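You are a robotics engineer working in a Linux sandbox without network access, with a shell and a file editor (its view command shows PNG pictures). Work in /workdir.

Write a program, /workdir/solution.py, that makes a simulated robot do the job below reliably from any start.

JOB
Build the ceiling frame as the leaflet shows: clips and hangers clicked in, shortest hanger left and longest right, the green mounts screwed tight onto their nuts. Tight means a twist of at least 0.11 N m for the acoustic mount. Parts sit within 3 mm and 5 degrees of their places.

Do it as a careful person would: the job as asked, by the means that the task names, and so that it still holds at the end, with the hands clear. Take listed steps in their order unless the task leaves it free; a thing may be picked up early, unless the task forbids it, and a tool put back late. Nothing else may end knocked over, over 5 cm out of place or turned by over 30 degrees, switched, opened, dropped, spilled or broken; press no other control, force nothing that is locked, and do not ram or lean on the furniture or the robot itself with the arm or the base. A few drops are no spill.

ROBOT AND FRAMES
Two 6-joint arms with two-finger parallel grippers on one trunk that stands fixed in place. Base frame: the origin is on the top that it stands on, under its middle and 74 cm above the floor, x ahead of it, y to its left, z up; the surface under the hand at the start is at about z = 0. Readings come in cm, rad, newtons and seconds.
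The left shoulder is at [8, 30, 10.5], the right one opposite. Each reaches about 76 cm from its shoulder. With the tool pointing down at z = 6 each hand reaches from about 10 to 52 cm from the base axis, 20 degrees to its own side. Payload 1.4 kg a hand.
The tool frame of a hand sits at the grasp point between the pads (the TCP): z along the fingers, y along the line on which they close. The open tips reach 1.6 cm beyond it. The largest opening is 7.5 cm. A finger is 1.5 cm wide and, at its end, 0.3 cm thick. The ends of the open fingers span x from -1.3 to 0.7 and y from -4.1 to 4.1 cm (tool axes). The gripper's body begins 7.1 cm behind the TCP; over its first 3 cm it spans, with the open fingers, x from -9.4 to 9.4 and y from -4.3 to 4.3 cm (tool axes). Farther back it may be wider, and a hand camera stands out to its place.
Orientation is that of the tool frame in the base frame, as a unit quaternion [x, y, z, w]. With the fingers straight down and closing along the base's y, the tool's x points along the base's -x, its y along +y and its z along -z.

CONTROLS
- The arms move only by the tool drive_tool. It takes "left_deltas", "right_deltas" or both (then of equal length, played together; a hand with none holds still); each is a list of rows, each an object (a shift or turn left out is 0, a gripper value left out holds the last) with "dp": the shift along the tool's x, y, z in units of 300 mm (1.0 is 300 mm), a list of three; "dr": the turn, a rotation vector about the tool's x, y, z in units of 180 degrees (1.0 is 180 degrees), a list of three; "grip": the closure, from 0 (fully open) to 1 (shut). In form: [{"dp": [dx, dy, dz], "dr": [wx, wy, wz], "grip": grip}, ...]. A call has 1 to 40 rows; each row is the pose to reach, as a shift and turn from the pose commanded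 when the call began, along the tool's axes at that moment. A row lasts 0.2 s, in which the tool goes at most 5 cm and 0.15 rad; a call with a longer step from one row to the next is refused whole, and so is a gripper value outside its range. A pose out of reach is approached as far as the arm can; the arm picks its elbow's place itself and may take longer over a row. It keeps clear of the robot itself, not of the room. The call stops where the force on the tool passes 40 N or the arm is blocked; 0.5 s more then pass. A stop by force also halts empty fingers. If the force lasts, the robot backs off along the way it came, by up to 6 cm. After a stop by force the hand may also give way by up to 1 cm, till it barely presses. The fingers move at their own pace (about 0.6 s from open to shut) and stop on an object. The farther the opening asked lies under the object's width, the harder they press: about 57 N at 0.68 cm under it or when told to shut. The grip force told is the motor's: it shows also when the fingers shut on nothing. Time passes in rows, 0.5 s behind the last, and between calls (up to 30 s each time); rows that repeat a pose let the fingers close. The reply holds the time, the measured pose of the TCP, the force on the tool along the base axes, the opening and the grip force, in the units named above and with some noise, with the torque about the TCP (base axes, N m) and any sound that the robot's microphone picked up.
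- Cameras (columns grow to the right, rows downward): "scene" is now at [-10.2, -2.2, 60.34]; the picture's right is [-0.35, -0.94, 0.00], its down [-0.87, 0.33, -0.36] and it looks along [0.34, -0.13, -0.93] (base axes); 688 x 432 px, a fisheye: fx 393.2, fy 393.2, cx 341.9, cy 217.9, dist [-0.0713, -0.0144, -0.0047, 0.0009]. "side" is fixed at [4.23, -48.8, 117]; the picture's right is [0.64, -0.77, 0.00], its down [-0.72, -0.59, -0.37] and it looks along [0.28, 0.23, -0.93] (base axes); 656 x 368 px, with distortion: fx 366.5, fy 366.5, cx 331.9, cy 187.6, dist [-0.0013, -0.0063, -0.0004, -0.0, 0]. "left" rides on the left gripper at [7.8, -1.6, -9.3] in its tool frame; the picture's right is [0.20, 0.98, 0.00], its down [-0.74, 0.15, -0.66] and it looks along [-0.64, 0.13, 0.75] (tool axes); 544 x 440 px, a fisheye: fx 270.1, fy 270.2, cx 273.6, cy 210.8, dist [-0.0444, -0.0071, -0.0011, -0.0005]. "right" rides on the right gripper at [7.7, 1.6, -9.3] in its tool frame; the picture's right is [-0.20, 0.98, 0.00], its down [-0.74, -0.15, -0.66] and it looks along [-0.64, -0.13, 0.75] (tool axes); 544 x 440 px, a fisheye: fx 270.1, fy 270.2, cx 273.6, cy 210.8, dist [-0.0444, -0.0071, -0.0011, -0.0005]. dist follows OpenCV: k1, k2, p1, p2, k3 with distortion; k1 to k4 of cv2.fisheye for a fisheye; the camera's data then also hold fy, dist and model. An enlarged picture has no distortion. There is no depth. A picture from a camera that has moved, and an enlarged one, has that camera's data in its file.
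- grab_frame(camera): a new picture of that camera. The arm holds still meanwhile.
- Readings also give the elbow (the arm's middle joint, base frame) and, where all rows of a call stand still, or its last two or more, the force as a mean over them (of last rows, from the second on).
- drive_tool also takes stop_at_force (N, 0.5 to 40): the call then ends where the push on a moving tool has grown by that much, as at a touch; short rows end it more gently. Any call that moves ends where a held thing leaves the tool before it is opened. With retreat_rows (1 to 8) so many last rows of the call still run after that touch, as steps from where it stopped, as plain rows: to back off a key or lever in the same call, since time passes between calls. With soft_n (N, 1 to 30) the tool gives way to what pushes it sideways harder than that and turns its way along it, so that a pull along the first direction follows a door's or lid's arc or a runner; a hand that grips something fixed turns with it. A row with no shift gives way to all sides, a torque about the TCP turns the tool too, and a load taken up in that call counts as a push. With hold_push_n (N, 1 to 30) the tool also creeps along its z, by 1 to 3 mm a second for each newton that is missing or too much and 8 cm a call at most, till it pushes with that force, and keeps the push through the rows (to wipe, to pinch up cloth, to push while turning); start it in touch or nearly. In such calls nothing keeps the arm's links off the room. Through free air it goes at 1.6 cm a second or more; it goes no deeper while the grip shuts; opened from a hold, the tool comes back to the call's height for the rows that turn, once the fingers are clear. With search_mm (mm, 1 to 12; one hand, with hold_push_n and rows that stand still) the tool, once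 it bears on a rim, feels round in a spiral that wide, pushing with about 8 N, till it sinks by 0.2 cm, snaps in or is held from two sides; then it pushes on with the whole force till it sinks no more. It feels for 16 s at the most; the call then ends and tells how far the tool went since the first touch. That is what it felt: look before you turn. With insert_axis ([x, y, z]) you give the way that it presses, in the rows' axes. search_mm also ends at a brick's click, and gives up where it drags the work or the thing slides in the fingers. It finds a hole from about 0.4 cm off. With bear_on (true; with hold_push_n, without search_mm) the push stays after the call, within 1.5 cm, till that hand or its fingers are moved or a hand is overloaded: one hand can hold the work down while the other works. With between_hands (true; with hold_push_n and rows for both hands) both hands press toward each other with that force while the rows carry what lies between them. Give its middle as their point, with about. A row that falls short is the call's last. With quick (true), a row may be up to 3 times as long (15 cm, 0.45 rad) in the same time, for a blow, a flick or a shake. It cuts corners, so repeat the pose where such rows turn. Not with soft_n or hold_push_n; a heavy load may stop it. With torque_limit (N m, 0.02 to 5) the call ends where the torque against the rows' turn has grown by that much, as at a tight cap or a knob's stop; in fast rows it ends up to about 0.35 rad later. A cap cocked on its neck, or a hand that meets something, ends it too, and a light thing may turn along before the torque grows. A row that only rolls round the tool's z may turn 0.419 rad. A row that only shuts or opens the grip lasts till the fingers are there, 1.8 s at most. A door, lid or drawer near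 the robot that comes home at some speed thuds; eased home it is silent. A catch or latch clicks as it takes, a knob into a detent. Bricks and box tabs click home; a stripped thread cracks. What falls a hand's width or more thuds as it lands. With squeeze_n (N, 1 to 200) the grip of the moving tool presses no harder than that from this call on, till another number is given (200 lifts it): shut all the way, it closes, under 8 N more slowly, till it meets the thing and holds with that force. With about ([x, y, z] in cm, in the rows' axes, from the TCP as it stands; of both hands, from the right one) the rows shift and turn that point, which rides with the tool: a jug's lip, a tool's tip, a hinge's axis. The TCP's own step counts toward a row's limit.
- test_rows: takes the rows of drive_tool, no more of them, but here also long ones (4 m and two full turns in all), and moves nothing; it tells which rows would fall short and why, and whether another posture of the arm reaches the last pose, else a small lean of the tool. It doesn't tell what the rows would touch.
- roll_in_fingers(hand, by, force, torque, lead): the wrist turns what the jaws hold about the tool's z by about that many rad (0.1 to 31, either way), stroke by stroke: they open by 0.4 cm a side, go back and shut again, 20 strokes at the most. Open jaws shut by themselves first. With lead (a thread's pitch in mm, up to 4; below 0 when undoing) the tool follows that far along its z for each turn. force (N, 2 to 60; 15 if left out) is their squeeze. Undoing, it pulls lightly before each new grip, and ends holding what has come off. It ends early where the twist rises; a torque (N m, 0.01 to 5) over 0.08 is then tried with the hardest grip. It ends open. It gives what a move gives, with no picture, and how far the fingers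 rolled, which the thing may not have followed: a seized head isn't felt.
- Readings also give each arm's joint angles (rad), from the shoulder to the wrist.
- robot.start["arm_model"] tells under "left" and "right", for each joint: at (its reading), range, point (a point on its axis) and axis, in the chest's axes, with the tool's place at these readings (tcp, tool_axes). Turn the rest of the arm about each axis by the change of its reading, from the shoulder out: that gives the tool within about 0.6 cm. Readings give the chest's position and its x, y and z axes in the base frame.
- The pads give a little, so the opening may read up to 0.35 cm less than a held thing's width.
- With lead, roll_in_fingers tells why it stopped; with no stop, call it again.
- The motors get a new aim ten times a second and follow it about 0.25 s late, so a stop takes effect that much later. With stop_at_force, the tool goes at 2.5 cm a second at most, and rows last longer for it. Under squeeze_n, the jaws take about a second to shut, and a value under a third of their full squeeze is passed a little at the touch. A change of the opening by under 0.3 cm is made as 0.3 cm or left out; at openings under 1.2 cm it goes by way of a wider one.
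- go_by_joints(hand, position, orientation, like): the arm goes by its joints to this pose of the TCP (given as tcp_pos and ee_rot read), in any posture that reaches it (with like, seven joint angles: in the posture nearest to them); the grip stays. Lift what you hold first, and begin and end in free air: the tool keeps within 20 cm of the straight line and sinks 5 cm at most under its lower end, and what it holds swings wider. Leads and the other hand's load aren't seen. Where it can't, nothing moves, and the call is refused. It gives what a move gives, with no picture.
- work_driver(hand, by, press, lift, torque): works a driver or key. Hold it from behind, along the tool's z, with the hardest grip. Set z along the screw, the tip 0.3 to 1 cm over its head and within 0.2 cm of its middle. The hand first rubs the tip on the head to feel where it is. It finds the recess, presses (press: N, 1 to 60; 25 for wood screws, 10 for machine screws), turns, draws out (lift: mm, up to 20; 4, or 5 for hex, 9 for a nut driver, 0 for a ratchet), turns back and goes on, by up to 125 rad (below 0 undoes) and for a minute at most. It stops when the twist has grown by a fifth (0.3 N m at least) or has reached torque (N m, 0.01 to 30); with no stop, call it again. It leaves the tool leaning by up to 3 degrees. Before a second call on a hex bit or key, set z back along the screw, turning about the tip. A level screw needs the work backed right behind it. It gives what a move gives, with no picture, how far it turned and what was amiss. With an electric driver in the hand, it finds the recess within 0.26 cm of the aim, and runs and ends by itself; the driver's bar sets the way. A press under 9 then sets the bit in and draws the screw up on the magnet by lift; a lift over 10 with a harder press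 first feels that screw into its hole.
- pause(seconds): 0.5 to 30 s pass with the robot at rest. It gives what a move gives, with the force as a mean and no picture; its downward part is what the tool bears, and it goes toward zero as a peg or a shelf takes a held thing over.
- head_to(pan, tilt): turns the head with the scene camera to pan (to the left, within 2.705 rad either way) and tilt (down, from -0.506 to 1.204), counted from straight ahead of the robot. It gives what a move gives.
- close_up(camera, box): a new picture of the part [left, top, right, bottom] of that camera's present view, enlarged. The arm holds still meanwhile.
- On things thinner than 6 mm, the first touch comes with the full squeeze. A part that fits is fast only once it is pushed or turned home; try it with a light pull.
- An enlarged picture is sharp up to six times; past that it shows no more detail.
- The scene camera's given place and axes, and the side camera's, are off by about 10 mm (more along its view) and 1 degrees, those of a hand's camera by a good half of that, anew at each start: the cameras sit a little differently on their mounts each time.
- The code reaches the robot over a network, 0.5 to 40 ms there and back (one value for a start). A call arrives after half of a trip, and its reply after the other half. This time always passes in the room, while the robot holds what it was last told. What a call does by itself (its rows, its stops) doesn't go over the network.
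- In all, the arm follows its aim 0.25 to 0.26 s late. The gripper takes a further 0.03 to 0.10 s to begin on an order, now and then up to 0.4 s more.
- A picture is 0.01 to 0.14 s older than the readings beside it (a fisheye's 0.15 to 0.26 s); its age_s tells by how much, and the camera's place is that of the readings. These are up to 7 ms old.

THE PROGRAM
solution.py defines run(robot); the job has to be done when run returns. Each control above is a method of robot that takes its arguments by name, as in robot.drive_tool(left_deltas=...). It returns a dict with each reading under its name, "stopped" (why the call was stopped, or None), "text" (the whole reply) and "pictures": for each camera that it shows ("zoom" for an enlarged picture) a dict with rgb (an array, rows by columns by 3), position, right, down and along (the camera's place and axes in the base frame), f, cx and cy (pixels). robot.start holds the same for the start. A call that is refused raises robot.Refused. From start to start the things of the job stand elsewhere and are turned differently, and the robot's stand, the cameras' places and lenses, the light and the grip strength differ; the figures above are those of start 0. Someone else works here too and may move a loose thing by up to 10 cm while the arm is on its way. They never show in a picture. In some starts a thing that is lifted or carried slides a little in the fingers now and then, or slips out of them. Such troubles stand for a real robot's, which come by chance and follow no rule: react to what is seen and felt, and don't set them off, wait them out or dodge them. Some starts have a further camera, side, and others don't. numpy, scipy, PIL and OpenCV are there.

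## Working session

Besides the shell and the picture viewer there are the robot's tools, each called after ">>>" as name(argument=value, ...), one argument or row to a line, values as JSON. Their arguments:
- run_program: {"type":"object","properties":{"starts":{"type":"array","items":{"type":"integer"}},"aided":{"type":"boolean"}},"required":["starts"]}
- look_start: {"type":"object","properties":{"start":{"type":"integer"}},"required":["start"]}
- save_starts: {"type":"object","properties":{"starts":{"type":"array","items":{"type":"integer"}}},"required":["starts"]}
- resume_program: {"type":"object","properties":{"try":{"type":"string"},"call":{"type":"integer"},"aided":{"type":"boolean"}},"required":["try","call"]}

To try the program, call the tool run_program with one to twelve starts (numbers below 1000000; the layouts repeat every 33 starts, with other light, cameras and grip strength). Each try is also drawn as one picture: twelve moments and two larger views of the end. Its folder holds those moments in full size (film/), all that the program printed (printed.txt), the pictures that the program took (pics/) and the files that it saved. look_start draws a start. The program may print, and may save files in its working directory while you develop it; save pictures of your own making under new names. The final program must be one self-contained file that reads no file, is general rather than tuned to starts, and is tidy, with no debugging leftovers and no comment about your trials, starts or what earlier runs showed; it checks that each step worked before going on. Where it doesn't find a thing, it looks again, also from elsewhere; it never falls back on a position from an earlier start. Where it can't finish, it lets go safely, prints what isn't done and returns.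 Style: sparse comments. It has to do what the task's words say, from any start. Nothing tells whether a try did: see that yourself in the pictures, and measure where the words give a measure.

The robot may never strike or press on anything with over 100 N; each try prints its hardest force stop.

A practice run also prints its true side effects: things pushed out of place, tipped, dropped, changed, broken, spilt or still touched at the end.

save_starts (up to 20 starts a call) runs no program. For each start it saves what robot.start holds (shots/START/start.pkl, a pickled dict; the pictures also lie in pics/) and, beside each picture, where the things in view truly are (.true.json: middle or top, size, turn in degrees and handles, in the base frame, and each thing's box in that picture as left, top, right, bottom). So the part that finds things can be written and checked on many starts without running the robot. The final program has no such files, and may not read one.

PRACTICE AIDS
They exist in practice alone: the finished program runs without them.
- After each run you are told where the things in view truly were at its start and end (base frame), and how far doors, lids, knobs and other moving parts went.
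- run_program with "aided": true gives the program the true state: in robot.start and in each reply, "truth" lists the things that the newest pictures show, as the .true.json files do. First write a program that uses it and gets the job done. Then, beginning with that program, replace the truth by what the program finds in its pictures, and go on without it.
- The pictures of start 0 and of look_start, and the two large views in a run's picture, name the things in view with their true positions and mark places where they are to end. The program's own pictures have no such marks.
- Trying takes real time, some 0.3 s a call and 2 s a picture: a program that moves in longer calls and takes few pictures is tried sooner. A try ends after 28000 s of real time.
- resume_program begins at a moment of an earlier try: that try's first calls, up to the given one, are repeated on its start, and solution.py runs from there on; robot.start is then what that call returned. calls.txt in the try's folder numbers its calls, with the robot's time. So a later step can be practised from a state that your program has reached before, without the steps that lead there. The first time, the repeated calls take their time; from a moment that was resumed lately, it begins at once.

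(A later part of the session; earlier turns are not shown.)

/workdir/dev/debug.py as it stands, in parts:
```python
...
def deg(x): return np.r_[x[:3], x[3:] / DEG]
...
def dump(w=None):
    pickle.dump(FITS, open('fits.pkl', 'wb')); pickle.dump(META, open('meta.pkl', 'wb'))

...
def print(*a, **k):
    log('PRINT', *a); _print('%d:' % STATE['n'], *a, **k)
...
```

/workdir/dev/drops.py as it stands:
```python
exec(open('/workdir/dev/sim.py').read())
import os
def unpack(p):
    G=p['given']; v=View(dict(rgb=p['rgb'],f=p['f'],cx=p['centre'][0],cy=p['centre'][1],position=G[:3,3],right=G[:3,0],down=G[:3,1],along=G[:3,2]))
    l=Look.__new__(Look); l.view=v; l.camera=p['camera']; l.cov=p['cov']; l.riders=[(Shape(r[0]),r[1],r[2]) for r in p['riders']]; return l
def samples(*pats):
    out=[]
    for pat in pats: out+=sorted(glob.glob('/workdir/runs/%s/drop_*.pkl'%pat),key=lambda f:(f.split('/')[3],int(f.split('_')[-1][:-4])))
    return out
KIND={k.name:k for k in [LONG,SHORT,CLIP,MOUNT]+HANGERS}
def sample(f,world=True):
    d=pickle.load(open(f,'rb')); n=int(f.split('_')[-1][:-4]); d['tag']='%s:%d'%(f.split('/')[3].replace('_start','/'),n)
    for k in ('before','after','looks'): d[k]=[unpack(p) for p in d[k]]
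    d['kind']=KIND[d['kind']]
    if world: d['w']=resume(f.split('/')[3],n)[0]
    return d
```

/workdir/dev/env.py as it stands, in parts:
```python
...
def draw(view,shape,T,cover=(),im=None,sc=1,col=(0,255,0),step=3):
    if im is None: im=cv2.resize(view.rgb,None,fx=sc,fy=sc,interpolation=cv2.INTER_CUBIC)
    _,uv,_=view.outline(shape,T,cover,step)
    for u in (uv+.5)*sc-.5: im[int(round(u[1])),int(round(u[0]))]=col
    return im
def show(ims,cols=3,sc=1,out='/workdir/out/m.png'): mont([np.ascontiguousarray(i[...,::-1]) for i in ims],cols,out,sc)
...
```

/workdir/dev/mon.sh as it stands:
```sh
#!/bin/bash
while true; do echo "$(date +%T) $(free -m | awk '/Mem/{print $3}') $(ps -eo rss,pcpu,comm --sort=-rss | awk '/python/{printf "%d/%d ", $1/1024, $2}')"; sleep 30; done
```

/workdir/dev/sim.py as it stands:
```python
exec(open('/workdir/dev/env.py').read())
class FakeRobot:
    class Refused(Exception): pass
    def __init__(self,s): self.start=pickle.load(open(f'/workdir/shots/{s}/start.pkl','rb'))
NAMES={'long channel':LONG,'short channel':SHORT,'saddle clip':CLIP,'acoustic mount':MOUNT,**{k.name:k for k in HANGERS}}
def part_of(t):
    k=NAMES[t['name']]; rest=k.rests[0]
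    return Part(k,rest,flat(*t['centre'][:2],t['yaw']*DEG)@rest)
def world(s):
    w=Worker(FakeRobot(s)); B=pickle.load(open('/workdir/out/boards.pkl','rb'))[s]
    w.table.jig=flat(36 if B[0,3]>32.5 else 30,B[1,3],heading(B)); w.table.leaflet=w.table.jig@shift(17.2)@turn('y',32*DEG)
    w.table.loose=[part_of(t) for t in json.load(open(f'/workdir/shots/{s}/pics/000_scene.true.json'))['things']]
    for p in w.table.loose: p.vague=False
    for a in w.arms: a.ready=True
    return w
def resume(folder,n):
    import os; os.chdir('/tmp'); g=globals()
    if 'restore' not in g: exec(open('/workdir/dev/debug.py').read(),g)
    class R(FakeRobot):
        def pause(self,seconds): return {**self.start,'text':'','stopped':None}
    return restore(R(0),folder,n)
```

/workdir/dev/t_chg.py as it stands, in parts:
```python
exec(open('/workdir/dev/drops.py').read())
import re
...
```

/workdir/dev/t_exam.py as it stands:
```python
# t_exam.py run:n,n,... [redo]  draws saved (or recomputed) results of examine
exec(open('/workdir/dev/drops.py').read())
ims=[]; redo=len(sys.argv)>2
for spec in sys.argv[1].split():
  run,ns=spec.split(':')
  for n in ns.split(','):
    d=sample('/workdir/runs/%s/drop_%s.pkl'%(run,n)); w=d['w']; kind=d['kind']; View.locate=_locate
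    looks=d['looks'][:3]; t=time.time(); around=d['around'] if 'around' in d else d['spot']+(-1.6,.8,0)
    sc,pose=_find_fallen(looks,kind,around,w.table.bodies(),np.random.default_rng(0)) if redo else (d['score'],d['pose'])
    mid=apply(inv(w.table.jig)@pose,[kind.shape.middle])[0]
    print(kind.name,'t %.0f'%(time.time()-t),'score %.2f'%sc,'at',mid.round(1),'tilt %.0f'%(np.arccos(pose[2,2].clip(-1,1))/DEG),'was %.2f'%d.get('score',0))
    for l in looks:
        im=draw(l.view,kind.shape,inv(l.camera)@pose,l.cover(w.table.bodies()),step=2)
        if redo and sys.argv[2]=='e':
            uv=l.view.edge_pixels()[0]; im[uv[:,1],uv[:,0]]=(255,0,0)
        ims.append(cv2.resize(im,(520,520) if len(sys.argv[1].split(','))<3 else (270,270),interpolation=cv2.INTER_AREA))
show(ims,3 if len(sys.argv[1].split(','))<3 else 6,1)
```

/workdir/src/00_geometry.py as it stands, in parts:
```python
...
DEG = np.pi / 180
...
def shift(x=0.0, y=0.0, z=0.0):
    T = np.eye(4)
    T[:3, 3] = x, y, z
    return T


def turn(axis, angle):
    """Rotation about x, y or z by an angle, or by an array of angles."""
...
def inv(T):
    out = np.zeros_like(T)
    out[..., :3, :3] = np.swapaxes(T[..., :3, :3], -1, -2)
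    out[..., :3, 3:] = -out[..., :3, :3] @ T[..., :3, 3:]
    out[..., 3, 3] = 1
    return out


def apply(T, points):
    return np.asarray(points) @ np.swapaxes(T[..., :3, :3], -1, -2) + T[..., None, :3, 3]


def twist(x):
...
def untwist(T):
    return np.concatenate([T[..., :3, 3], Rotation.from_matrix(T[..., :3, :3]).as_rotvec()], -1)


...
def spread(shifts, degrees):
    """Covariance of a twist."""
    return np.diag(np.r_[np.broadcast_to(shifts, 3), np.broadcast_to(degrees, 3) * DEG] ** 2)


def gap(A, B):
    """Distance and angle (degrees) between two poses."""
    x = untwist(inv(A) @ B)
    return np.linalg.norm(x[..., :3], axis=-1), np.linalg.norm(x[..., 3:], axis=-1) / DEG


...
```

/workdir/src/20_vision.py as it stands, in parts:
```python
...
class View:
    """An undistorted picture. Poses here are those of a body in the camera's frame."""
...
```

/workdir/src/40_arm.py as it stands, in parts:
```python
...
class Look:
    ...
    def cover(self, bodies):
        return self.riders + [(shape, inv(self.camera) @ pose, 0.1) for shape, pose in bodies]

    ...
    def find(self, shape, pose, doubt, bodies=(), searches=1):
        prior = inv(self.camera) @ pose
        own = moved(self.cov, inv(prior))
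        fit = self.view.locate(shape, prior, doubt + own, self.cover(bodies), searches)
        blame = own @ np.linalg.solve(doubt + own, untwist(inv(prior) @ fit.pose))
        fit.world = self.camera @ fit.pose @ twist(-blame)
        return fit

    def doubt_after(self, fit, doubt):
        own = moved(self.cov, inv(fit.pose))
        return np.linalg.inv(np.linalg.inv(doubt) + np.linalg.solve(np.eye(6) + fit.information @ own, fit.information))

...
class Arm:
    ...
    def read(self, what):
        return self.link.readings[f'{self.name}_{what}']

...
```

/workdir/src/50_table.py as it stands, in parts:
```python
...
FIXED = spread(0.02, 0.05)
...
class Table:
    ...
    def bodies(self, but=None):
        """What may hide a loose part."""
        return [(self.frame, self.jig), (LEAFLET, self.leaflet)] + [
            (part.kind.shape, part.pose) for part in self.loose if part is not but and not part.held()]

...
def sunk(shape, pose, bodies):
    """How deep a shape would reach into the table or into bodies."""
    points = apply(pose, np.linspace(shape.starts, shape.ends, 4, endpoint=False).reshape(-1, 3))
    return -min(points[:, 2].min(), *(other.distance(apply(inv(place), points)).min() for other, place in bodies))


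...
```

```bash
cd /workdir; grep -h EXAM runs/044_start18/log.txt | cut -c1-200; echo; grep -h EXAM runs/044_start23/log.txt | cut -c1-200; ls runs/043*/drop_* | wc -l; ls -d runs/043*
```

```text
 465  679.8 EXAM clip around [  7. -12.   4.] score 0.07 at [  7.7 -12.4   4.5] tilt 160 [([8.0, -13.0, 4.0], 22)]
 473  705.3 EXAM clip around [  8. -13.   9.] score 0.09 at [  7.8 -12.7   4.8] tilt 145 [([8.0, -13.0, 4.0], 22)]
 481  729.3 EXAM clip around [ -9. -22.   2.] score 0.05 at [-10.  -16.2   5.4] tilt 147 [([-7.0, -11.0, 4.0], 0)]
 489  745.8 EXAM clip around [ 14. -54.   2.] score 0.18 at [ 14.9 -55.3   1.3] tilt 1 [([12.0, -42.0, 2.0], 0), ([14.0, -56.0, 2.0], 0)]
 499  773.7 EXAM clip around [ 6. -9.  4.] score 0.12 at [ 9.9 -5.1  4.6] tilt 136 [([8.0, -13.0, 4.0], 22)]
 507  797.5 EXAM clip around [  6. -12.   4.] score 0.06 at [  7.5 -12.3   4.6] tilt 149 [([8.0, -13.0, 4.0], 22)]
 554  857.3 EXAM clip around [ 6. -9.  4.] score 0.11 at [ 6.6 -5.   3.4] tilt 174 [([8.0, -13.0, 4.0], 22)]
 562  883.2 EXAM clip around [ 6. -9.  4.] score 0.10 at [ 7.2 -5.   4.6] tilt 178 [([8.0, -13.0, 4.0], 22)]
 570  904.8 EXAM clip around [-3. -9.  4.] score 0.08 at [ -3.9 -10.    5.3] tilt 176 [([-7.0, -11.0, 4.0], 0), ([-7.0, -1.0, 4.0], 0), ([8.0, -13.0, 4.0], 22)]
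 578  931.3 EXAM clip around [ 9. -3.  4.] score 0.08 at [ 6.9 -5.4  4.6] tilt 167 [([8.0, -13.0, 4.0], 22)]
 594  962.0 EXAM clip around [  7. -12.   4.] score 0.08 at [ 10.2 -12.9   4.8] tilt 137 [([8.0, -13.0, 4.0], 22)]
 602  986.3 EXAM clip around [  8. -13.   9.] score 0.10 at [ 13.3 -10.6   8.3] tilt 155 [([8.0, -13.0, 4.0], 22)]
 610 1009.8 EXAM clip around [ -5. -11.   4.] score 0.08 at [ -3.7 -10.    6.4] tilt 159 [([-7.0, -11.0, 4.0], 0), ([-7.0, -1.0, 4.0], 0)]
 618 1028.4 EXAM clip around [-6. -1.  4.] score 0.15 at [-7.4 -5.3  3.5] tilt 179 [([-7.0, -11.0, 4.0], 0), ([-7.0, -1.0, 4.0], 0), ([-7.0, 10.0, 4.0], 0)]
 626 1054.1 EXAM clip around [  9. -12.   4.] score 0.31 at [  8.4 -12.8   3.8] tilt 24 [([8.0, -13.0, 4.0], 22)]
 634 1077.1 EXAM clip around [-6. -9.  4.] score 0.08 at [-3.9 -9.   6.9] tilt 172 [([-7.0, -11.0, 4.0], 0), ([-7.0, -1.0, 4.0], 0)]
 642 1104.9 EXAM clip around [6. 3. 4.] score 0.13 at [9.8 5.9 4.6] tilt 136 []
 658 1137.9 EXAM clip around [  9. -15.   4.] score 0.08 at [  8.1 -13.    5.2] tilt 157 [([8.0, -13.0, 4.0], 22)]
 666 1162.7 EXAM clip around [-3.  3.  4.] score 0.13 at [-8.1 -0.3  3. ] tilt 165 [([-7.0, -1.0, 4.0], 0), ([-7.0, 10.0, 4.0], 0)]
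 678 1193.1 EXAM clip around [ -6. -12.   4.] score 0.13 at [ -8.7 -10.3   4.2] tilt 137 [([-7.0, -11.0, 4.0], 0), ([-7.0, -1.0, 4.0], 0)]
 686 1220.8 EXAM clip around [9. 6. 4.] score 0.10 at [6.4 5.8 2.7] tilt 177 []
 696 1249.8 EXAM clip around [  7. -12.   4.] score 0.07 at [  8.7 -13.3   4.4] tilt 149 [([8.0, -13.0, 4.0], 22)]
 704 1276.9 EXAM clip around [  8. -13.   9.] score 0.16 at [ 12.3 -10.4  12.6] tilt 163 [([8.0, -13.0, 4.0], 22)]
 712 1304.9 EXAM clip around [5. 0. 4.] score 0.12 at [11.3  5.8  2.8] tilt 171 []
 720 1324.9 EXAM clip around [-13. -17.   4.] score 0.02 at [-10.7 -13.2   4.9] tilt 52 [([-7.0, -11.0, 4.0], 0)]
 728 1349.6 EXAM clip around [ 12. -12.   4.] score 0.15 at [  7.6 -12.5   4.4] tilt 27 [([8.0, -13.0, 4.0], 22)]
 736 1373.3 EXAM clip around [-6.  3.  4.] score 0.17 at [-8.4 -0.1  3.9] tilt 158 [([-7.0, -1.0, 4.0], 0), ([-7.0, 10.0, 4.0], 0)]
 744 1392.6 EXAM clip around [ -6. -15.   4.] score 0.09 at [-3.7 -9.7  6.5] tilt 162 [([-7.0, -11.0, 4.0], 0)]
 755 1424.1 EXAM clip around [9. 6. 4.] score 0.12 at [5.8 5.8 3.3] tilt 176 []
 763 1451.5 EXAM clip around [ 12. -12.   4.] score 0.13 at [  8.4 -13.1   5.1] tilt 161 [([8.0, -13.0, 4.0], 22)]
 771 1468.9 EXAM clip around [-6.  9.  4.] score 0.14 at [-7.9  5.5  5. ] tilt 177 [([-7.0, -1.0, 4.0], 0), ([-7.0, 10.0, 4.0], 0)]
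 779 1489.2 EXAM clip around [ -9. -12.   4.] score 0.15 at [-8.3 -9.8  3.9] tilt 146 [([-7.0, -11.0, 4.0], 0), ([-7.0, -1.0, 4.0], 0)]
 942 1714.6 EXAM clip around [  8. -13.   9.] score 0.08 at [  8.2 -12.6   4.1] tilt 163 [([8.0, -13.0, 4.0], 22)]
 979 1775.4 EXAM clip around [-15. -21.   2.] score -0.42 at [-10.5 -13.8   2.6] tilt 122 []
 987 1798.9 EXAM clip around [ 20. -15.   3.] score 0.20 at [ 21.1 -13.1   6.1] tilt 128 []
 995 1821.9 EXAM clip around [ -2. -33.   2.] score 0.03 at [  1.  -27.4   3.9] tilt 49 []
1003 1843.1 EXAM clip around [  9. -57.   2.] score 0.04 at [  8.3 -58.8   7.3] tilt 76 []
1017 1871.5 EXAM clip around [ 12. -12.   4.] score 0.30 at [  8.6 -12.8   3.5] tilt 22 [([8.0, -13.0, 4.0], 22)]
1064 1933.2 EXAM clip around [  9. -12.   4.] score 0.07 at [  7.9 -12.8   4.9] tilt 147 [([8.0, -13.0, 4.0], 22), ([7.0, -1.0, 4.0], 0)]
1075 1963.0 EXAM clip around [ 9. -9.  4.] score 0.07 at [ 6.6 -4.9  5. ] tilt 165 [([8.0, -13.0, 4.0], 22), ([7.0, -1.0, 4.0], 0)]
1083 1989.4 EXAM clip around [ 9. -9.  4.] score 0.11 at [ 6.7 -4.4  7.5] tilt 129 [([8.0, -13.0, 4.0], 22), ([7.0, -1.0, 4.0], 0)]
1098 2023.4 EXAM clip around [ 9. 11.  4.] score 0.15 at [9.  9.9 4.5] tilt 135 [([7.0, -1.0, 4.0], 0), ([7.0, 10.0, 4.0], 0)]
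1106 2048.2 EXAM clip around [ 20. -15.   3.] score 0.19 at [ 22.3 -13.5   5.6] tilt 122 []
1114 2063.3 EXAM clip around [-13. -23.   2.] score 0.04 at [ -8.8 -17.2   4.8] tilt 25 []
1122 2084.4 EXAM clip around [ -4. -35.   2.] score 0.04 at [ -1.8 -32.    5.5] tilt 48 []
1130 2106.8 EXAM clip around [ 9. -0.  4.] score 0.11 at [8.5 0.1 4.3] tilt 174 [([7.0, -1.0, 4.0], 0), ([7.0, 10.0, 4.0], 0)]
1141 2137.1 EXAM clip around [  9. -12.   4.] score 0.30 at [  8.5 -12.8   3.7] tilt 24 [([8.0, -13.0, 4.0], 22), ([7.0, -1.0, 4.0], 0)]
1154 2167.2 EXAM clip around [-3. -9.  4.] score 0.08 at [-3.7 -4.5  6. ] tilt 178 [([-7.0, -11.0, 4.0], 0), ([-7.0, -1.0, 4.0], 0), ([8.0, -13.0, 4.0], 22)]
1162 2193.0 EXAM clip around [9. 3. 4.] score 0.10 at [8.4 5.8 6.1] tilt 117 [([7.0, -1.0, 4.0], 0), ([7.0, 10.0, 4.0], 0)]
1170 2219.0 EXAM clip around [ 12. -15.   4.] score 0.11 at [  8.6 -13.1   4.2] tilt 155 [([8.0, -13.0, 4.0], 22)]
1189 2254.8 EXAM clip around [17.  4.  2.] score 0.17 at [18.6  2.4  3.9] tilt 135 [([7.0, -1.0, 4.0], 0), ([7.0, 10.0, 4.0], 0)]
1197 2280.1 EXAM clip around [ 20. -15.   3.] score 0.20 at [ 21.3 -13.3   5. ] tilt 169 []
1205 2295.3 EXAM clip around [-15. -21.   2.] score 0.04 at [ -8.2 -18.4   4.3] tilt 25 []
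1213 2311.2 EXAM clip around [ 10. -57.   2.] score 0.11 at [  6.4 -62.1   5.8] tilt 36 []
1221 2336.1 EXAM clip around [6. 6. 4.] score 0.13 at [8.1 5.2 6.3] tilt 114 [([7.0, -1.0, 4.0], 0), ([7.0, 10.0, 4.0], 0)]
1229 2363.5 EXAM clip around [ -3. -12.   4.] score 0.10 at [ -3.5 -10.2   4.3] tilt 158 [([-7.0, -11.0, 4.0], 0), ([8.0, -13.0, 4.0], 22)]
1237 2388.3 EXAM clip around [-3.  3.  4.] score 0.13 at [-8.4  0.2  4.5] tilt 156 [([-7.0, -1.0, 4.0], 0), ([-7.0, 10.0, 4.0], 0), ([7.0, -1.0, 4.0], 0)]
1245 2414.8 EXAM clip around [ 12. -12.   4.] score 0.36 at [  8.6 -12.9   3.5] tilt 22 [([8.0, -13.0, 4.0], 22)]
1276 2474.1 EXAM clip around [  8. -12.   4.] score 0.06 at [ 8.1 -4.7  6.3] tilt 158 [([7.0, -1.0, 4.0], 0)]
1284 2492.6 EXAM clip around [-17. -31.   3.] score 0.62 at [-18.  -30.3   1.3] tilt 1 [([-18.0, -31.0, 2.0], 0)]
1539 2862.0 EXAM long hanger around [  1. -15.   4.] score 0.32 at [  1.5 -15.3   4.3] tilt 135 [([2.0, -16.0, 4.0], 134)]
1547 2882.7 EXAM long hanger around [-0. -9. 12.] score 0.14 at [-3.3 -8.7  3.2] tilt 95 [([-0.0, -1.0, 8.0], 0), ([2.0, -16.0, 4.0], 134)]
1556 2920.8 EXAM long hanger around [-17.  49.   2.] score 0.02 at [-16.9  54.7   5.5] tilt 86 []
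1979 3690.4 EXAM mount around [-7.  5.  4.] score 0.41 at [-7.5  5.   4.1] tilt 122 [([-0.0, 10.0, 11.0], 0), ([-7.0, 4.0, 4.0], 121)]
2021 3788.5 EXAM mount around [ 9. 10.  4.] score 0.11 at [9.5 9.7 6. ] tilt 56 [([-0.0, 10.0, 11.0], 0)]
2029 3808.7 EXAM mount around [ 1. 11. 19.] score 0.35 at [ 0.6 10.7 14.5] tilt 179 [([-0.0, 10.0, 11.0], 0), ([1.0, 10.0, 14.0], 180)]
2037 3827.1 EXAM mount around [-6. -0.  4.] score 0.27 at [-7.   0.5  3.5] tilt 98 []
2045 3852.8 EXAM mount around [-7.  9.  4.] score 0.12 at [-9.9 10.2  4.7] tilt 119 [([-0.0, 10.0, 11.0], 0)]

 203  285.9 EXAM short channel around [1. 9. 4.] score 0.64 at [3.1 7.8 4.6] tilt 4 [([7.0, -0.0, 2.0], 0), ([3.0, 8.0, 4.0], 4)]
 476  693.0 EXAM clip around [ 7. -1.  4.] score 0.08 at [ 8.5 -0.2  6.4] tilt 167 [([7.0, -2.0, 4.0], 16), ([7.0, -11.0, 4.0], 0)]
 484  720.0 EXAM clip around [ 7. -0.  8.] score 0.10 at [ 7.  -1.5  5.7] tilt 164 [([7.0, -2.0, 4.0], 16), ([7.0, -11.0, 4.0], 0)]
 492  745.0 EXAM clip around [  4. -39.   2.] score 0.05 at [  2.2 -40.3   4.1] tilt 50 []
 500  766.8 EXAM clip around [  9. -16.   4.] score 0.11 at [  8.5 -10.3   6.2] tilt 176 [([7.0, -11.0, 4.0], 0)]
 508  791.6 EXAM clip around [6. 0. 4.] score 0.10 at [ 8.8 -0.8  4.7] tilt 169 [([7.0, -2.0, 4.0], 16), ([7.0, -11.0, 4.0], 0)]
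 516  817.4 EXAM clip around [6. 0. 4.] score 0.09 at [ 8.8 -1.1  4.7] tilt 169 [([7.0, -2.0, 4.0], 16), ([7.0, -11.0, 4.0], 0)]
 524  842.6 EXAM clip around [6. 0. 4.] score 0.09 at [ 8.2 -1.9  6. ] tilt 135 [([7.0, -2.0, 4.0], 16), ([7.0, -11.0, 4.0], 0)]
 572  901.5 EXAM clip around [ 3. -6.  4.] score 0.07 at [ 7.1 -4.3  7.5] tilt 167 [([-7.0, -11.0, 4.0], 0), ([-7.0, -0.0, 4.0], 0), ([7.0, -2.0, 4.0], 16), ([7.0, -11.0, 4.0], 0)]
 580  919.9 EXAM clip around [6. 9. 4.] score 0.11 at [10.1  6.2  3.6] tilt 175 [([7.0, -2.0, 4.0], 16)]
 588  944.5 EXAM clip around [ 6. -9.  4.] score 0.13 at [  9.2 -10.1   4.5] tilt 126 [([7.0, -2.0, 4.0], 16), ([7.0, -11.0, 4.0], 0)]
 596  970.2 EXAM clip around [-3.  6.  4.] score 0.06 at [-2.3  9.6  4.7] tilt 153 [([-7.0, 10.0, 4.0], 0), ([-7.0, -0.0, 4.0], 0)]
 604  996.5 EXAM clip around [9. 9. 4.] score 0.11 at [10.4  5.1  3.2] tilt 177 [([7.0, -2.0, 4.0], 16)]
 614 1023.6 EXAM clip around [ 7. -1.  4.] score 0.11 at [ 7.3 -1.7  5.6] tilt 164 [([7.0, -2.0, 4.0], 16), ([7.0, -11.0, 4.0], 0)]
 622 1050.5 EXAM clip around [ 7. -0.  8.] score 0.13 at [ 8.1 -1.8  6.1] tilt 135 [([7.0, -2.0, 4.0], 16), ([7.0, -11.0, 4.0], 0)]
 630 1075.0 EXAM clip around [ 6. 15.  4.] score 0.05 at [ 5.8 14.5  3.1] tilt 172 []
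 638 1100.5 EXAM clip around [  8. -15.   4.] score 0.10 at [  7.9 -10.1   6. ] tilt 152 [([7.0, -11.0, 4.0], 0)]
 646 1122.1 EXAM clip around [-6. -6.  4.] score 0.03 at [-2.8 -9.9  5. ] tilt 148 [([-7.0, -11.0, 4.0], 0), ([-7.0, -0.0, 4.0], 0)]
 654 1148.4 EXAM clip around [ 9. -9.  4.] score 0.09 at [ 11.1 -10.1   5.1] tilt 169 [([7.0, -2.0, 4.0], 16), ([7.0, -11.0, 4.0], 0)]
 662 1175.5 EXAM clip around [-3.  9.  4.] score 0.22 at [-7.1 10.2  3.1] tilt 11 [([-7.0, 10.0, 4.0], 0), ([-7.0, -0.0, 4.0], 0)]
 672 1207.5 EXAM clip around [9. 9. 4.] score 0.09 at [10.3  5.7  3.2] tilt 176 [([7.0, -2.0, 4.0], 16)]
 680 1231.5 EXAM clip around [-6. -9.  4.] score 0.13 at [ -3.5 -10.3   5.7] tilt 160 [([-7.0, -11.0, 4.0], 0), ([-7.0, -0.0, 4.0], 0)]
 688 1259.1 EXAM clip around [12. -9.  4.] score 0.14 at [  8.6 -10.2   5. ] tilt 169 [([7.0, -2.0, 4.0], 16), ([7.0, -11.0, 4.0], 0)]
 702 1289.2 EXAM clip around [-9.  6.  4.] score 0.15 at [-10.6  10.8   3.3] tilt 177 [([-7.0, 10.0, 4.0], 0), ([-7.0, -0.0, 4.0], 0)]
 712 1318.8 EXAM clip around [ 7. -1.  4.] score 0.09 at [ 6.8 -1.6  6. ] tilt 163 [([7.0, -2.0, 4.0], 16), ([7.0, -11.0, 4.0], 0)]
 720 1347.4 EXAM clip around [ 7. -0.  8.] score 0.10 at [ 7.1 -1.7  5.5] tilt 163 [([7.0, -2.0, 4.0], 16), ([7.0, -11.0, 4.0], 0)]
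 728 1377.8 EXAM clip around [ 5. 14.  4.] score 0.06 at [ 5.3 14.7  2.7] tilt 178 []
 736 1396.7 EXAM clip around [10.  8.  4.] score 0.09 at [7.9 5.4 3.5] tilt 178 [([7.0, -2.0, 4.0], 16)]
 744 1423.8 EXAM clip around [ 9. 12.  4.] score 0.11 at [10.6  5.   3.2] tilt 177 []
 752 1449.9 EXAM clip around [  6. -12.   4.] score 0.10 at [  8.5 -10.8   4.5] tilt 164 [([7.0, -2.0, 4.0], 16), ([7.0, -11.0, 4.0], 0)]
 760 1470.6 EXAM clip around [-6. -9.  4.] score 0.12 at [-11.  -11.3   3.5] tilt 152 [([-7.0, -11.0, 4.0], 0), ([-7.0, -0.0, 4.0], 0)]
 768 1489.7 EXAM clip around [-6. 12.  4.] score 0.18 at [-3.5 10.2  5.3] tilt 0 [([-7.0, 10.0, 4.0], 0)]
 776 1516.6 EXAM clip around [12. -0.  4.] score 0.10 at [ 8.4 -1.4  4.4] tilt 169 [([7.0, -2.0, 4.0], 16), ([7.0, -11.0, 4.0], 0)]
 796 1548.4 EXAM clip around [-9. -3.  4.] score 0.13 at [-7.8 -5.2  4.8] tilt 169 [([-7.0, -11.0, 4.0], 0), ([-7.0, -0.0, 4.0], 0)]
 804 1575.8 EXAM clip around [ 9. 12.  4.] score 0.11 at [8.7 6.2 6. ] tilt 118 []
 867 1680.8 EXAM clip around [ 7. -0.  8.] score 0.10 at [ 8.8 -2.7  5.2] tilt 131 [([7.0, 10.0, 4.0], 0), ([7.0, -2.0, 4.0], 16), ([7.0, -11.0, 4.0], 0)]
 875 1708.6 EXAM clip around [6. 0. 4.] score 0.08 at [9.  5.  6.4] tilt 161 [([7.0, 10.0, 4.0], 0), ([7.0, -2.0, 4.0], 16), ([7.0, -11.0, 4.0], 0)]
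 883 1735.0 EXAM clip around [6. 0. 4.] score 0.10 at [8.3 5.6 6.2] tilt 117 [([7.0, 10.0, 4.0], 0), ([7.0, -2.0, 4.0], 16), ([7.0, -11.0, 4.0], 0)]
 891 1762.8 EXAM clip around [6. 0. 4.] score 0.11 at [ 8.  -1.7  6.2] tilt 135 [([7.0, 10.0, 4.0], 0), ([7.0, -2.0, 4.0], 16), ([7.0, -11.0, 4.0], 0)]
 953 1833.5 EXAM clip around [ 3. -6.  4.] score 0.10 at [ 5.9 -5.6  3.7] tilt 154 [([-7.0, -11.0, 4.0], 0), ([-7.0, -0.0, 4.0], 0), ([7.0, -2.0, 4.0], 16), ([7.0, -11.0, 4.0], 0)]
 961 1854.5 EXAM clip around [6. 9. 4.] score 0.14 at [7.5 5.1 3.5] tilt 173 [([7.0, 10.0, 4.0], 0), ([7.0, -2.0, 4.0], 16)]
 969 1881.5 EXAM clip around [ 6. -9.  4.] score 0.15 at [ 7.8 -9.8  7.1] tilt 176 [([7.0, -2.0, 4.0], 16), ([7.0, -11.0, 4.0], 0)]
 977 1910.6 EXAM clip around [-3.  6.  4.] score 0.09 at [-8.9 10.   4.5] tilt 169 [([-7.0, 10.0, 4.0], 0), ([-7.0, -0.0, 4.0], 0), ([7.0, 10.0, 4.0], 0)]
 985 1940.6 EXAM clip around [9. 9. 4.] score 0.14 at [8.6 9.6 5.6] tilt 136 [([7.0, 10.0, 4.0], 0), ([7.0, -2.0, 4.0], 16)]
 993 1968.3 EXAM clip around [ 7. -0.  8.] score 0.10 at [ 7.6 -2.1  7. ] tilt 118 [([7.0, 10.0, 4.0], 0), ([7.0, -2.0, 4.0], 16), ([7.0, -11.0, 4.0], 0)]
1001 1993.2 EXAM clip around [-6. -6.  4.] score 0.08 at [-4.  -9.1  6.9] tilt 156 [([-7.0, -11.0, 4.0], 0), ([-7.0, -0.0, 4.0], 0)]
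1009 2020.4 EXAM clip around [ 9. -9.  4.] score 0.11 at [ 12.3 -11.3   3. ] tilt 170 [([7.0, -2.0, 4.0], 16), ([7.0, -11.0, 4.0], 0)]
1017 2047.8 EXAM clip around [-3.  9.  4.] score 0.05 at [-3.6 10.2  5.7] tilt 163 [([-7.0, 10.0, 4.0], 0), ([-7.0, -0.0, 4.0], 0), ([7.0, 10.0, 4.0], 0)]
1027 2078.0 EXAM clip around [9. 9. 4.] score 0.11 at [9.4 4.7 5.6] tilt 172 [([7.0, 10.0, 4.0], 0), ([7.0, -2.0, 4.0], 16)]
1035 2100.5 EXAM clip around [-6. -9.  4.] score 0.08 at [-10.8  -9.5   3.6] tilt 171 [([-7.0, -11.0, 4.0], 0), ([-7.0, -0.0, 4.0], 0)]
1043 2127.4 EXAM clip around [12. -9.  4.] score 0.19 at [  8.8 -10.8   4.7] tilt 160 [([7.0, -2.0, 4.0], 16), ([7.0, -11.0, 4.0], 0)]
1056 2148.9 EXAM clip around [-9.  6.  4.] score 0.12 at [-7.2  5.4  4.5] tilt 177 [([-7.0, 10.0, 4.0], 0), ([-7.0, -0.0, 4.0], 0)]
1064 2173.9 EXAM clip around [ 7. -0.  8.] score 0.09 at [ 8.7 -1.3  4.4] tilt 177 [([7.0, 10.0, 4.0], 0), ([7.0, -2.0, 4.0], 16), ([7.0, -11.0, 4.0], 0)]
1072 2201.4 EXAM clip around [ 9. 12.  4.] score 0.13 at [ 8.7 10.3  5.1] tilt 164 [([7.0, 10.0, 4.0], 0)]
1080 2228.0 EXAM clip around [  6. -12.   4.] score 0.09 at [  8.1 -10.3   5.8] tilt 150 [([7.0, -2.0, 4.0], 16), ([7.0, -11.0, 4.0], 0)]
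1088 2245.2 EXAM clip around [-6. -9.  4.] score 0.15 at [-7.7 -5.3  4.7] tilt 177 [([-7.0, -11.0, 4.0], 0), ([-7.0, -0.0, 4.0], 0)]
1096 2264.6 EXAM clip around [-6. 12.  4.] score 0.10 at [-3.7 10.7  6.5] tilt 154 [([-7.0, 10.0, 4.0], 0)]
1104 2291.7 EXAM clip around [12. -0.  4.] score 0.12 at [ 7.  -1.6  5.8] tilt 164 [([7.0, 10.0, 4.0], 0), ([7.0, -2.0, 4.0], 16), ([7.0, -11.0, 4.0], 0)]
1123 2322.8 EXAM clip around [-9. -3.  4.] score 0.12 at [-8.  -5.1  4.9] tilt 169 [([-7.0, -11.0, 4.0], 0), ([-7.0, -0.0, 4.0], 0)]
1131 2349.9 EXAM clip around [ 9. 12.  4.] score 0.11 at [12.2 11.4  2.4] tilt 179 [([7.0, 10.0, 4.0], 0)]
1140 2370.8 EXAM clip around [ 7. -0.  8.] score 0.09 at [ 7.3 -1.3  7.2] tilt 177 [([7.0, 10.0, 4.0], 0), ([7.0, -2.0, 4.0], 16), ([7.0, -11.0, 4.0], 0)]
1148 2398.8 EXAM clip around [6. 0. 4.] score 0.09 at [ 7.2 -1.7  5.4] tilt 161 [([7.0, 10.0, 4.0], 0), ([7.0, -2.0, 4.0], 16), ([7.0, -11.0, 4.0], 0)]
1156 2426.4 EXAM clip around [6. 0. 4.] score 0.09 at [ 8.6 -2.1  6.2] tilt 154 [([7.0, 10.0, 4.0], 0), ([7.0, -2.0, 4.0], 16), ([7.0, -11.0, 4.0], 0)]
1164 2452.2 EXAM clip around [6. 0. 4.] score 0.09 at [ 8.3 -2.4  6.4] tilt 149 [([7.0, 10.0, 4.0], 0), ([7.0, -2.0, 4.0], 16), ([7.0, -11.0, 4.0], 0)]
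1220 2520.9 EXAM clip around [ 3. -6.  4.] score 0.13 at [  8.2 -11.    5.6] tilt 161 [([-7.0, -11.0, 4.0], 0), ([-7.0, -0.0, 4.0], 0), ([7.0, -2.0, 4.0], 16), ([7.0, -11.0, 4.0], 0)]
1228 2547.6 EXAM clip around [6. 9. 4.] score 0.09 at [9.3 5.9 5.3] tilt 117 [([7.0, 10.0, 4.0], 0), ([7.0, -2.0, 4.0], 16)]
1236 2574.7 EXAM clip around [ 6. -9.  4.] score 0.13 at [10.7 -6.4  4.8] tilt 136 [([7.0, -2.0, 4.0], 16), ([7.0, -11.0, 4.0], 0)]
1244 2598.9 EXAM clip around [-3.  6.  4.] score 0.07 at [-3.6 10.3  6.2] tilt 161 [([-7.0, 10.0, 4.0], 0), ([-7.0, -0.0, 4.0], 0), ([7.0, 10.0, 4.0], 0)]
1252 2627.4 EXAM clip around [9. 9. 4.] score 0.09 at [6.1 5.9 2.9] tilt 176 [([7.0, 10.0, 4.0], 0), ([7.0, -2.0, 4.0], 16)]
1260 2654.8 EXAM clip around [ 7. -0.  8.] score 0.10 at [ 8.6 -1.1  5. ] tilt 170 [([7.0, 10.0, 4.0], 0), ([7.0, -2.0, 4.0], 16), ([7.0, -11.0, 4.0], 0)]
1268 2674.6 EXAM clip around [-6. -6.  4.] score 0.07 at [-6.8 -5.3  4. ] tilt 178 [([-7.0, -11.0, 4.0], 0), ([-7.0, -0.0, 4.0], 0)]
1276 2700.3 EXAM clip around [ 9. -9.  4.] score 0.09 at [10.5 -5.6  4.4] tilt 107 [([7.0, -2.0, 4.0], 16), ([7.0, -11.0, 4.0], 0)]
1284 2719.1 EXAM clip around [-3.  9.  4.] score 0.12 at [-3.   5.6  4.9] tilt 176 [([-7.0, 10.0, 4.0], 0), ([-7.0, -0.0, 4.0], 0), ([7.0, 10.0, 4.0], 0)]
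1294 2750.0 EXAM clip around [9. 9. 4.] score 0.09 at [ 9.4 10.4  4. ] tilt 154 [([7.0, 10.0, 4.0], 0), ([7.0, -2.0, 4.0], 16)]
1302 2775.7 EXAM clip around [-6. -9.  4.] score 0.09 at [-7.5 -5.3  4.4] tilt 173 [([-7.0, -11.0, 4.0], 0), ([-7.0, -0.0, 4.0], 0)]
1310 2801.2 EXAM clip around [12. -9.  4.] score 0.15 at [  8.5 -10.2   5.2] tilt 168 [([7.0, -2.0, 4.0], 16), ([7.0, -11.0, 4.0], 0)]
1325 2823.4 EXAM clip around [-9.  6.  4.] score 0.12 at [-7.7  5.2  4.5] tilt 169 [([-7.0, 10.0, 4.0], 0), ([-7.0, -0.0, 4.0], 0)]
1333 2850.7 EXAM clip around [ 7. -0.  8.] score 0.08 at [ 8.5 -1.9  6.4] tilt 143 [([7.0, 10.0, 4.0], 0), ([7.0, -2.0, 4.0], 16), ([7.0, -11.0, 4.0], 0)]
1341 2877.5 EXAM clip around [ 9. 12.  4.] score 0.13 at [ 8.7 10.1  5.3] tilt 136 [([7.0, 10.0, 4.0], 0)]
1349 2904.0 EXAM clip around [  6. -12.   4.] score 0.11 at [  8.3 -10.1   5.3] tilt 170 [([7.0, -2.0, 4.0], 16), ([7.0, -11.0, 4.0], 0)]
1357 2927.5 EXAM clip around [-6. -9.  4.] score 0.14 at [-10.8 -10.5   3.3] tilt 161 [([-7.0, -11.0, 4.0], 0), ([-7.0, -0.0, 4.0], 0)]
1365 2946.8 EXAM clip around [-6. 12.  4.] score 0.09 at [-3.4 10.5  6.4] tilt 166 [([-7.0, 10.0, 4.0], 0)]
1373 2973.8 EXAM clip around [12. -0.  4.] score 0.11 at [ 8.7 -1.4  4.2] tilt 170 [([7.0, 10.0, 4.0], 0), ([7.0, -2.0, 4.0], 16), ([7.0, -11.0, 4.0], 0)]
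1388 3008.0 EXAM clip around [-9. -3.  4.] score 0.18 at [-8.9  0.4  4.6] tilt 145 [([-7.0, -11.0, 4.0], 0), ([-7.0, -0.0, 4.0], 0)]
1396 3035.8 EXAM clip around [ 9. 12.  4.] score 0.13 at [8.9 9.6 5.2] tilt 136 [([7.0, 10.0, 4.0], 0)]
1405 3065.1 EXAM clip around [ 7. -0.  8.] score 0.08 at [ 7.7 -1.8  7.3] tilt 139 [([7.0, 10.0, 4.0], 0), ([7.0, -2.0, 4.0], 16), ([7.0, -11.0, 4.0], 0)]
1413 3092.7 EXAM clip around [6. 0. 4.] score 0.11 at [ 8.2 -1.9  5.9] tilt 135 [([7.0, 10.0, 4.0], 0), ([7.0, -2.0, 4.0], 16), ([7.0, -11.0, 4.0], 0)]
1421 3118.1 EXAM clip around [6. 0. 4.] score 0.09 at [ 7.1 -1.6  5.6] tilt 164 [([7.0, 10.0, 4.0], 0), ([7.0, -2.0, 4.0], 16), ([7.0, -11.0, 4.0], 0)]
1429 3144.2 EXAM clip around [6. 0. 4.] score 0.10 at [10.1  5.4  4.8] tilt 172 [([7.0, 10.0, 4.0], 0), ([7.0, -2.0, 4.0], 16), ([7.0, -11.0, 4.0], 0)]
1486 3210.0 EXAM clip around [ 3. -6.  4.] score 0.06 at [ 4.4 -5.5  3.5] tilt 148 [([-7.0, -11.0, 4.0], 0), ([-7.0, -0.0, 4.0], 0), ([7.0, -2.0, 4.0], 16), ([7.0, -11.0, 4.0], 0)]
1494 3234.8 EXAM clip around [6. 9. 4.] score 0.11 at [9.9 4.4 4. ] tilt 152 [([7.0, 10.0, 4.0], 0), ([7.0, -2.0, 4.0], 16)]
1502 3260.4 EXAM clip around [ 6. -9.  4.] score 0.10 at [  8.5 -10.8   5.3] tilt 164 [([7.0, -2.0, 4.0], 16), ([7.0, -11.0, 4.0], 0)]
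1510 3284.8 EXAM clip around [-3.  6.  4.] score 0.09 at [-3.5 10.2  5.6] tilt 160 [([-7.0, 10.0, 4.0], 0), ([-7.0, -0.0, 4.0], 0), ([7.0, 10.0, 4.0], 0)]
1518 3312.2 EXAM clip around [9. 9. 4.] score 0.22 at [ 8.6 10.6  5.2] tilt 129 [([7.0, 10.0, 4.0], 0), ([7.0, -2.0, 4.0], 16)]
1526 3338.5 EXAM clip around [ 7. -0.  8.] score 0.07 at [9.8 5.  5.1] tilt 169 [([7.0, 10.0, 4.0], 0), ([7.0, -2.0, 4.0], 16), ([7.0, -11.0, 4.0], 0)]
1534 3363.4 EXAM clip around [-6. -6.  4.] score 0.07 at [-11.9  -9.9   5.5] tilt 160 [([-7.0, -11.0, 4.0], 0), ([-7.0, -0.0, 4.0], 0)]
1542 3389.0 EXAM clip around [ 9. -9.  4.] score 0.14 at [  8.1 -10.5   5.5] tilt 168 [([7.0, -2.0, 4.0], 16), ([7.0, -11.0, 4.0], 0)]
1550 3406.3 EXAM clip around [-3.  9.  4.] score 0.12 at [-3.2 10.4  4.6] tilt 24 [([-7.0, 10.0, 4.0], 0), ([-7.0, -0.0, 4.0], 0), ([7.0, 10.0, 4.0], 0)]
1561 3438.0 EXAM clip around [9. 9. 4.] score 0.07 at [5.6 5.6 3.2] tilt 178 [([7.0, 10.0, 4.0], 0), ([7.0, -2.0, 4.0], 16)]
1569 3460.4 EXAM clip around [-6. -9.  4.] score 0.11 at [ -3.8 -10.5   6.7] tilt 144 [([-7.0, -11.0, 4.0], 0), ([-7.0, -0.0, 4.0], 0)]
1577 3485.8 EXAM clip around [12. -9.  4.] score 0.11 at [  8.4 -10.2   5.5] tilt 163 [([7.0, -2.0, 4.0], 16), ([7.0, -11.0, 4.0], 0)]
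1590 3507.4 EXAM clip around [-9.  6.  4.] score 0.13 at [-8.1  5.4  5. ] tilt 169 [([-7.0, 10.0, 4.0], 0), ([-7.0, -0.0, 4.0], 0)]
1598 3533.9 EXAM clip around [ 7. -0.  8.] score 0.09 at [ 8.8 -1.2  4.7] tilt 158 [([7.0, 10.0, 4.0], 0), ([7.0, -2.0, 4.0], 16), ([7.0, -11.0, 4.0], 0)]
1606 3561.1 EXAM clip around [ 9. 12.  4.] score 0.14 at [ 9.2 10.   4.8] tilt 136 [([7.0, 10.0, 4.0], 0)]
1614 3585.8 EXAM clip around [  6. -12.   4.] score 0.07 at [  8.4 -10.5   6.1] tilt 159 [([7.0, -2.0, 4.0], 16), ([7.0, -11.0, 4.0], 0)]
1622 3606.9 EXAM clip around [-6. -9.  4.] score 0.09 at [ -4.  -10.3   6.6] tilt 149 [([-7.0, -11.0, 4.0], 0), ([-7.0, -0.0, 4.0], 0)]
1630 3623.3 EXAM clip around [-6. 12.  4.] score 0.24 at [-2.7 10.4  4.3] tilt 2 [([-7.0, 10.0, 4.0], 0)]
1638 3646.7 EXAM clip around [12. -0.  4.] score 0.08 at [ 8.4 -1.9  6.2] tilt 165 [([7.0, 10.0, 4.0], 0), ([7.0, -2.0, 4.0], 16), ([7.0, -11.0, 4.0], 0)]
1653 3679.2 EXAM clip around [-9. -3.  4.] score 0.08 at [-13.3  -3.9   4.4] tilt 171 [([-7.0, -11.0, 4.0], 0), ([-7.0, -0.0, 4.0], 0)]
1661 3705.2 EXAM clip around [ 9. 12.  4.] score 0.17 at [ 9.7 10.   3.9] tilt 132 [([7.0, 10.0, 4.0], 0)]
6
runs/043_start55
```

```bash
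cd /workdir; pkill -f mon.sh; python3 dev/t_exam.py '044_start18:465 044_start23:476' e
```

```text
465: clip t 7 score 0.25 at [  8.6 -12.8   3.6] tilt 22 was 0.07
476: clip t 7 score 0.10 at [ 8.7 -1.   5. ] tilt 169 was 0.08
```

View /workdir/out/m.png

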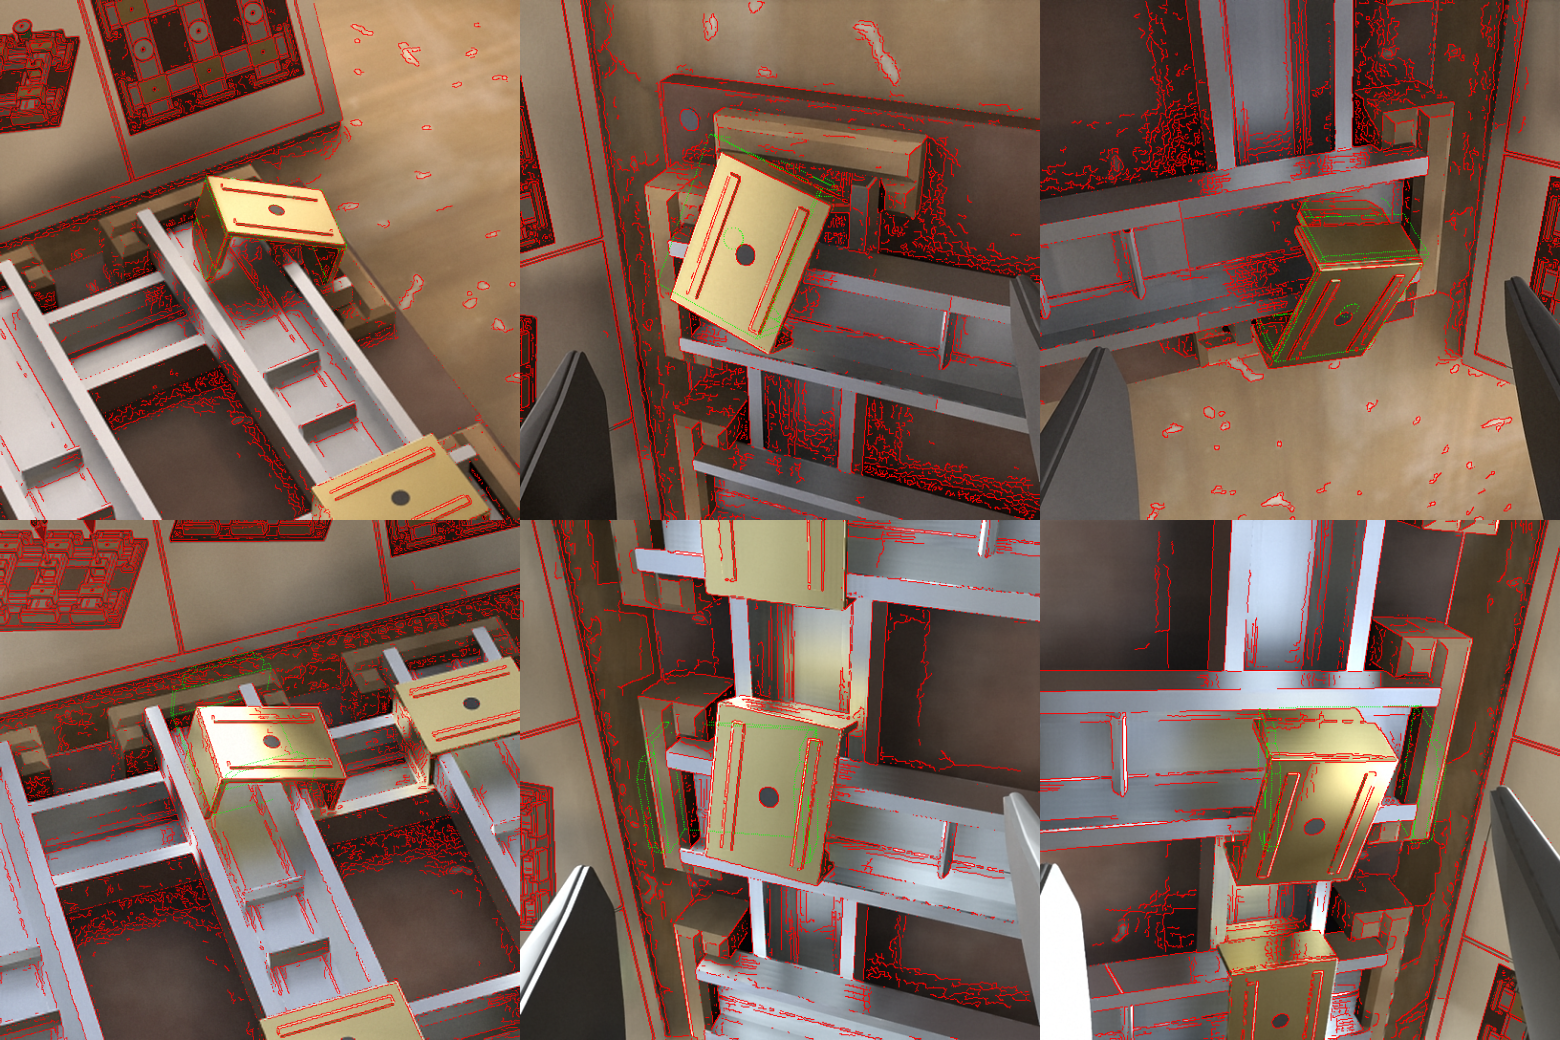

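```bash
cd /workdir; cat > dev/t_truth.py <<'E'
exec(open('/workdir/dev/drops.py').read())
View.locate=_locate
out={}
for run,n,c in (('044_start18',1245,(8.5,-12.8,3.6)),('044_start23',476,(7.2,-1.5,4.1))):
    d=sample('/workdir/runs/%s/drop_%s.pkl'%(run,n)); w=d['w']; kind=d['kind']; looks=d['looks'][:3]; bodies=w.table.bodies()
    for l in looks:
        f=l.find(w.table.frame,w.table.jig,FIXED,(),1); print('frame',round(f.score,2),deg(untwist(inv(l.camera)@w.table.jig@inv(f.pose))), gap(l.camera@f.pose,w.table.jig))
        l.camera=w.table.jig@inv(f.pose); l.cov=spread(0.03,0.05)
    rng=np.random.default_rng(0); res=[]
    for i in range(60):
        pose=turn('z',rng.uniform(0,np.pi))@twist(np.r_[0,0,0,rng.normal(size=2)*.25,0])
        pose=shift(*apply(w.table.jig,[c])[0]-apply(pose,[kind.shape.middle])[0])@pose
        for _ in range(2):
            doubt,fits=spread(.4,10),[]
            for l in looks:
                fits.append(l.find(kind.shape,pose,doubt,bodies,0)); pose,doubt=fits[-1].world,l.doubt_after(fits[-1],doubt)
        res.append((np.mean([f.score for f in fits]),pose,[round(f.score,2) for f in fits]))
    res.sort(key=lambda r:-r[0])
    for s,p,f in res[:3]: print(round(s,2),f,apply(inv(w.table.jig)@p,[kind.shape.middle])[0],np.arccos(p[2,2])/DEG,sunk(kind.shape,p,bodies))
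    out[run]=inv(w.table.jig)@res[0][1]
    ims=globals().get('ims',[])+[cv2.resize(draw(l.view,kind.shape,inv(l.camera)@res[0][1],l.cover(bodies),step=2),(450,450),interpolation=cv2.INTER_AREA) for l in looks]
pickle.dump(out,open('out/clip_truth.pkl','wb')); show(ims,3,1)
E
python3 dev/t_truth.py
```

```text
Traceback (most recent call last):
  File "/workdir/dev/t_truth.py", line 2, in <module>
    View.locate=_locate
                ^^^^^^^
NameError: name '_locate' is not defined
```

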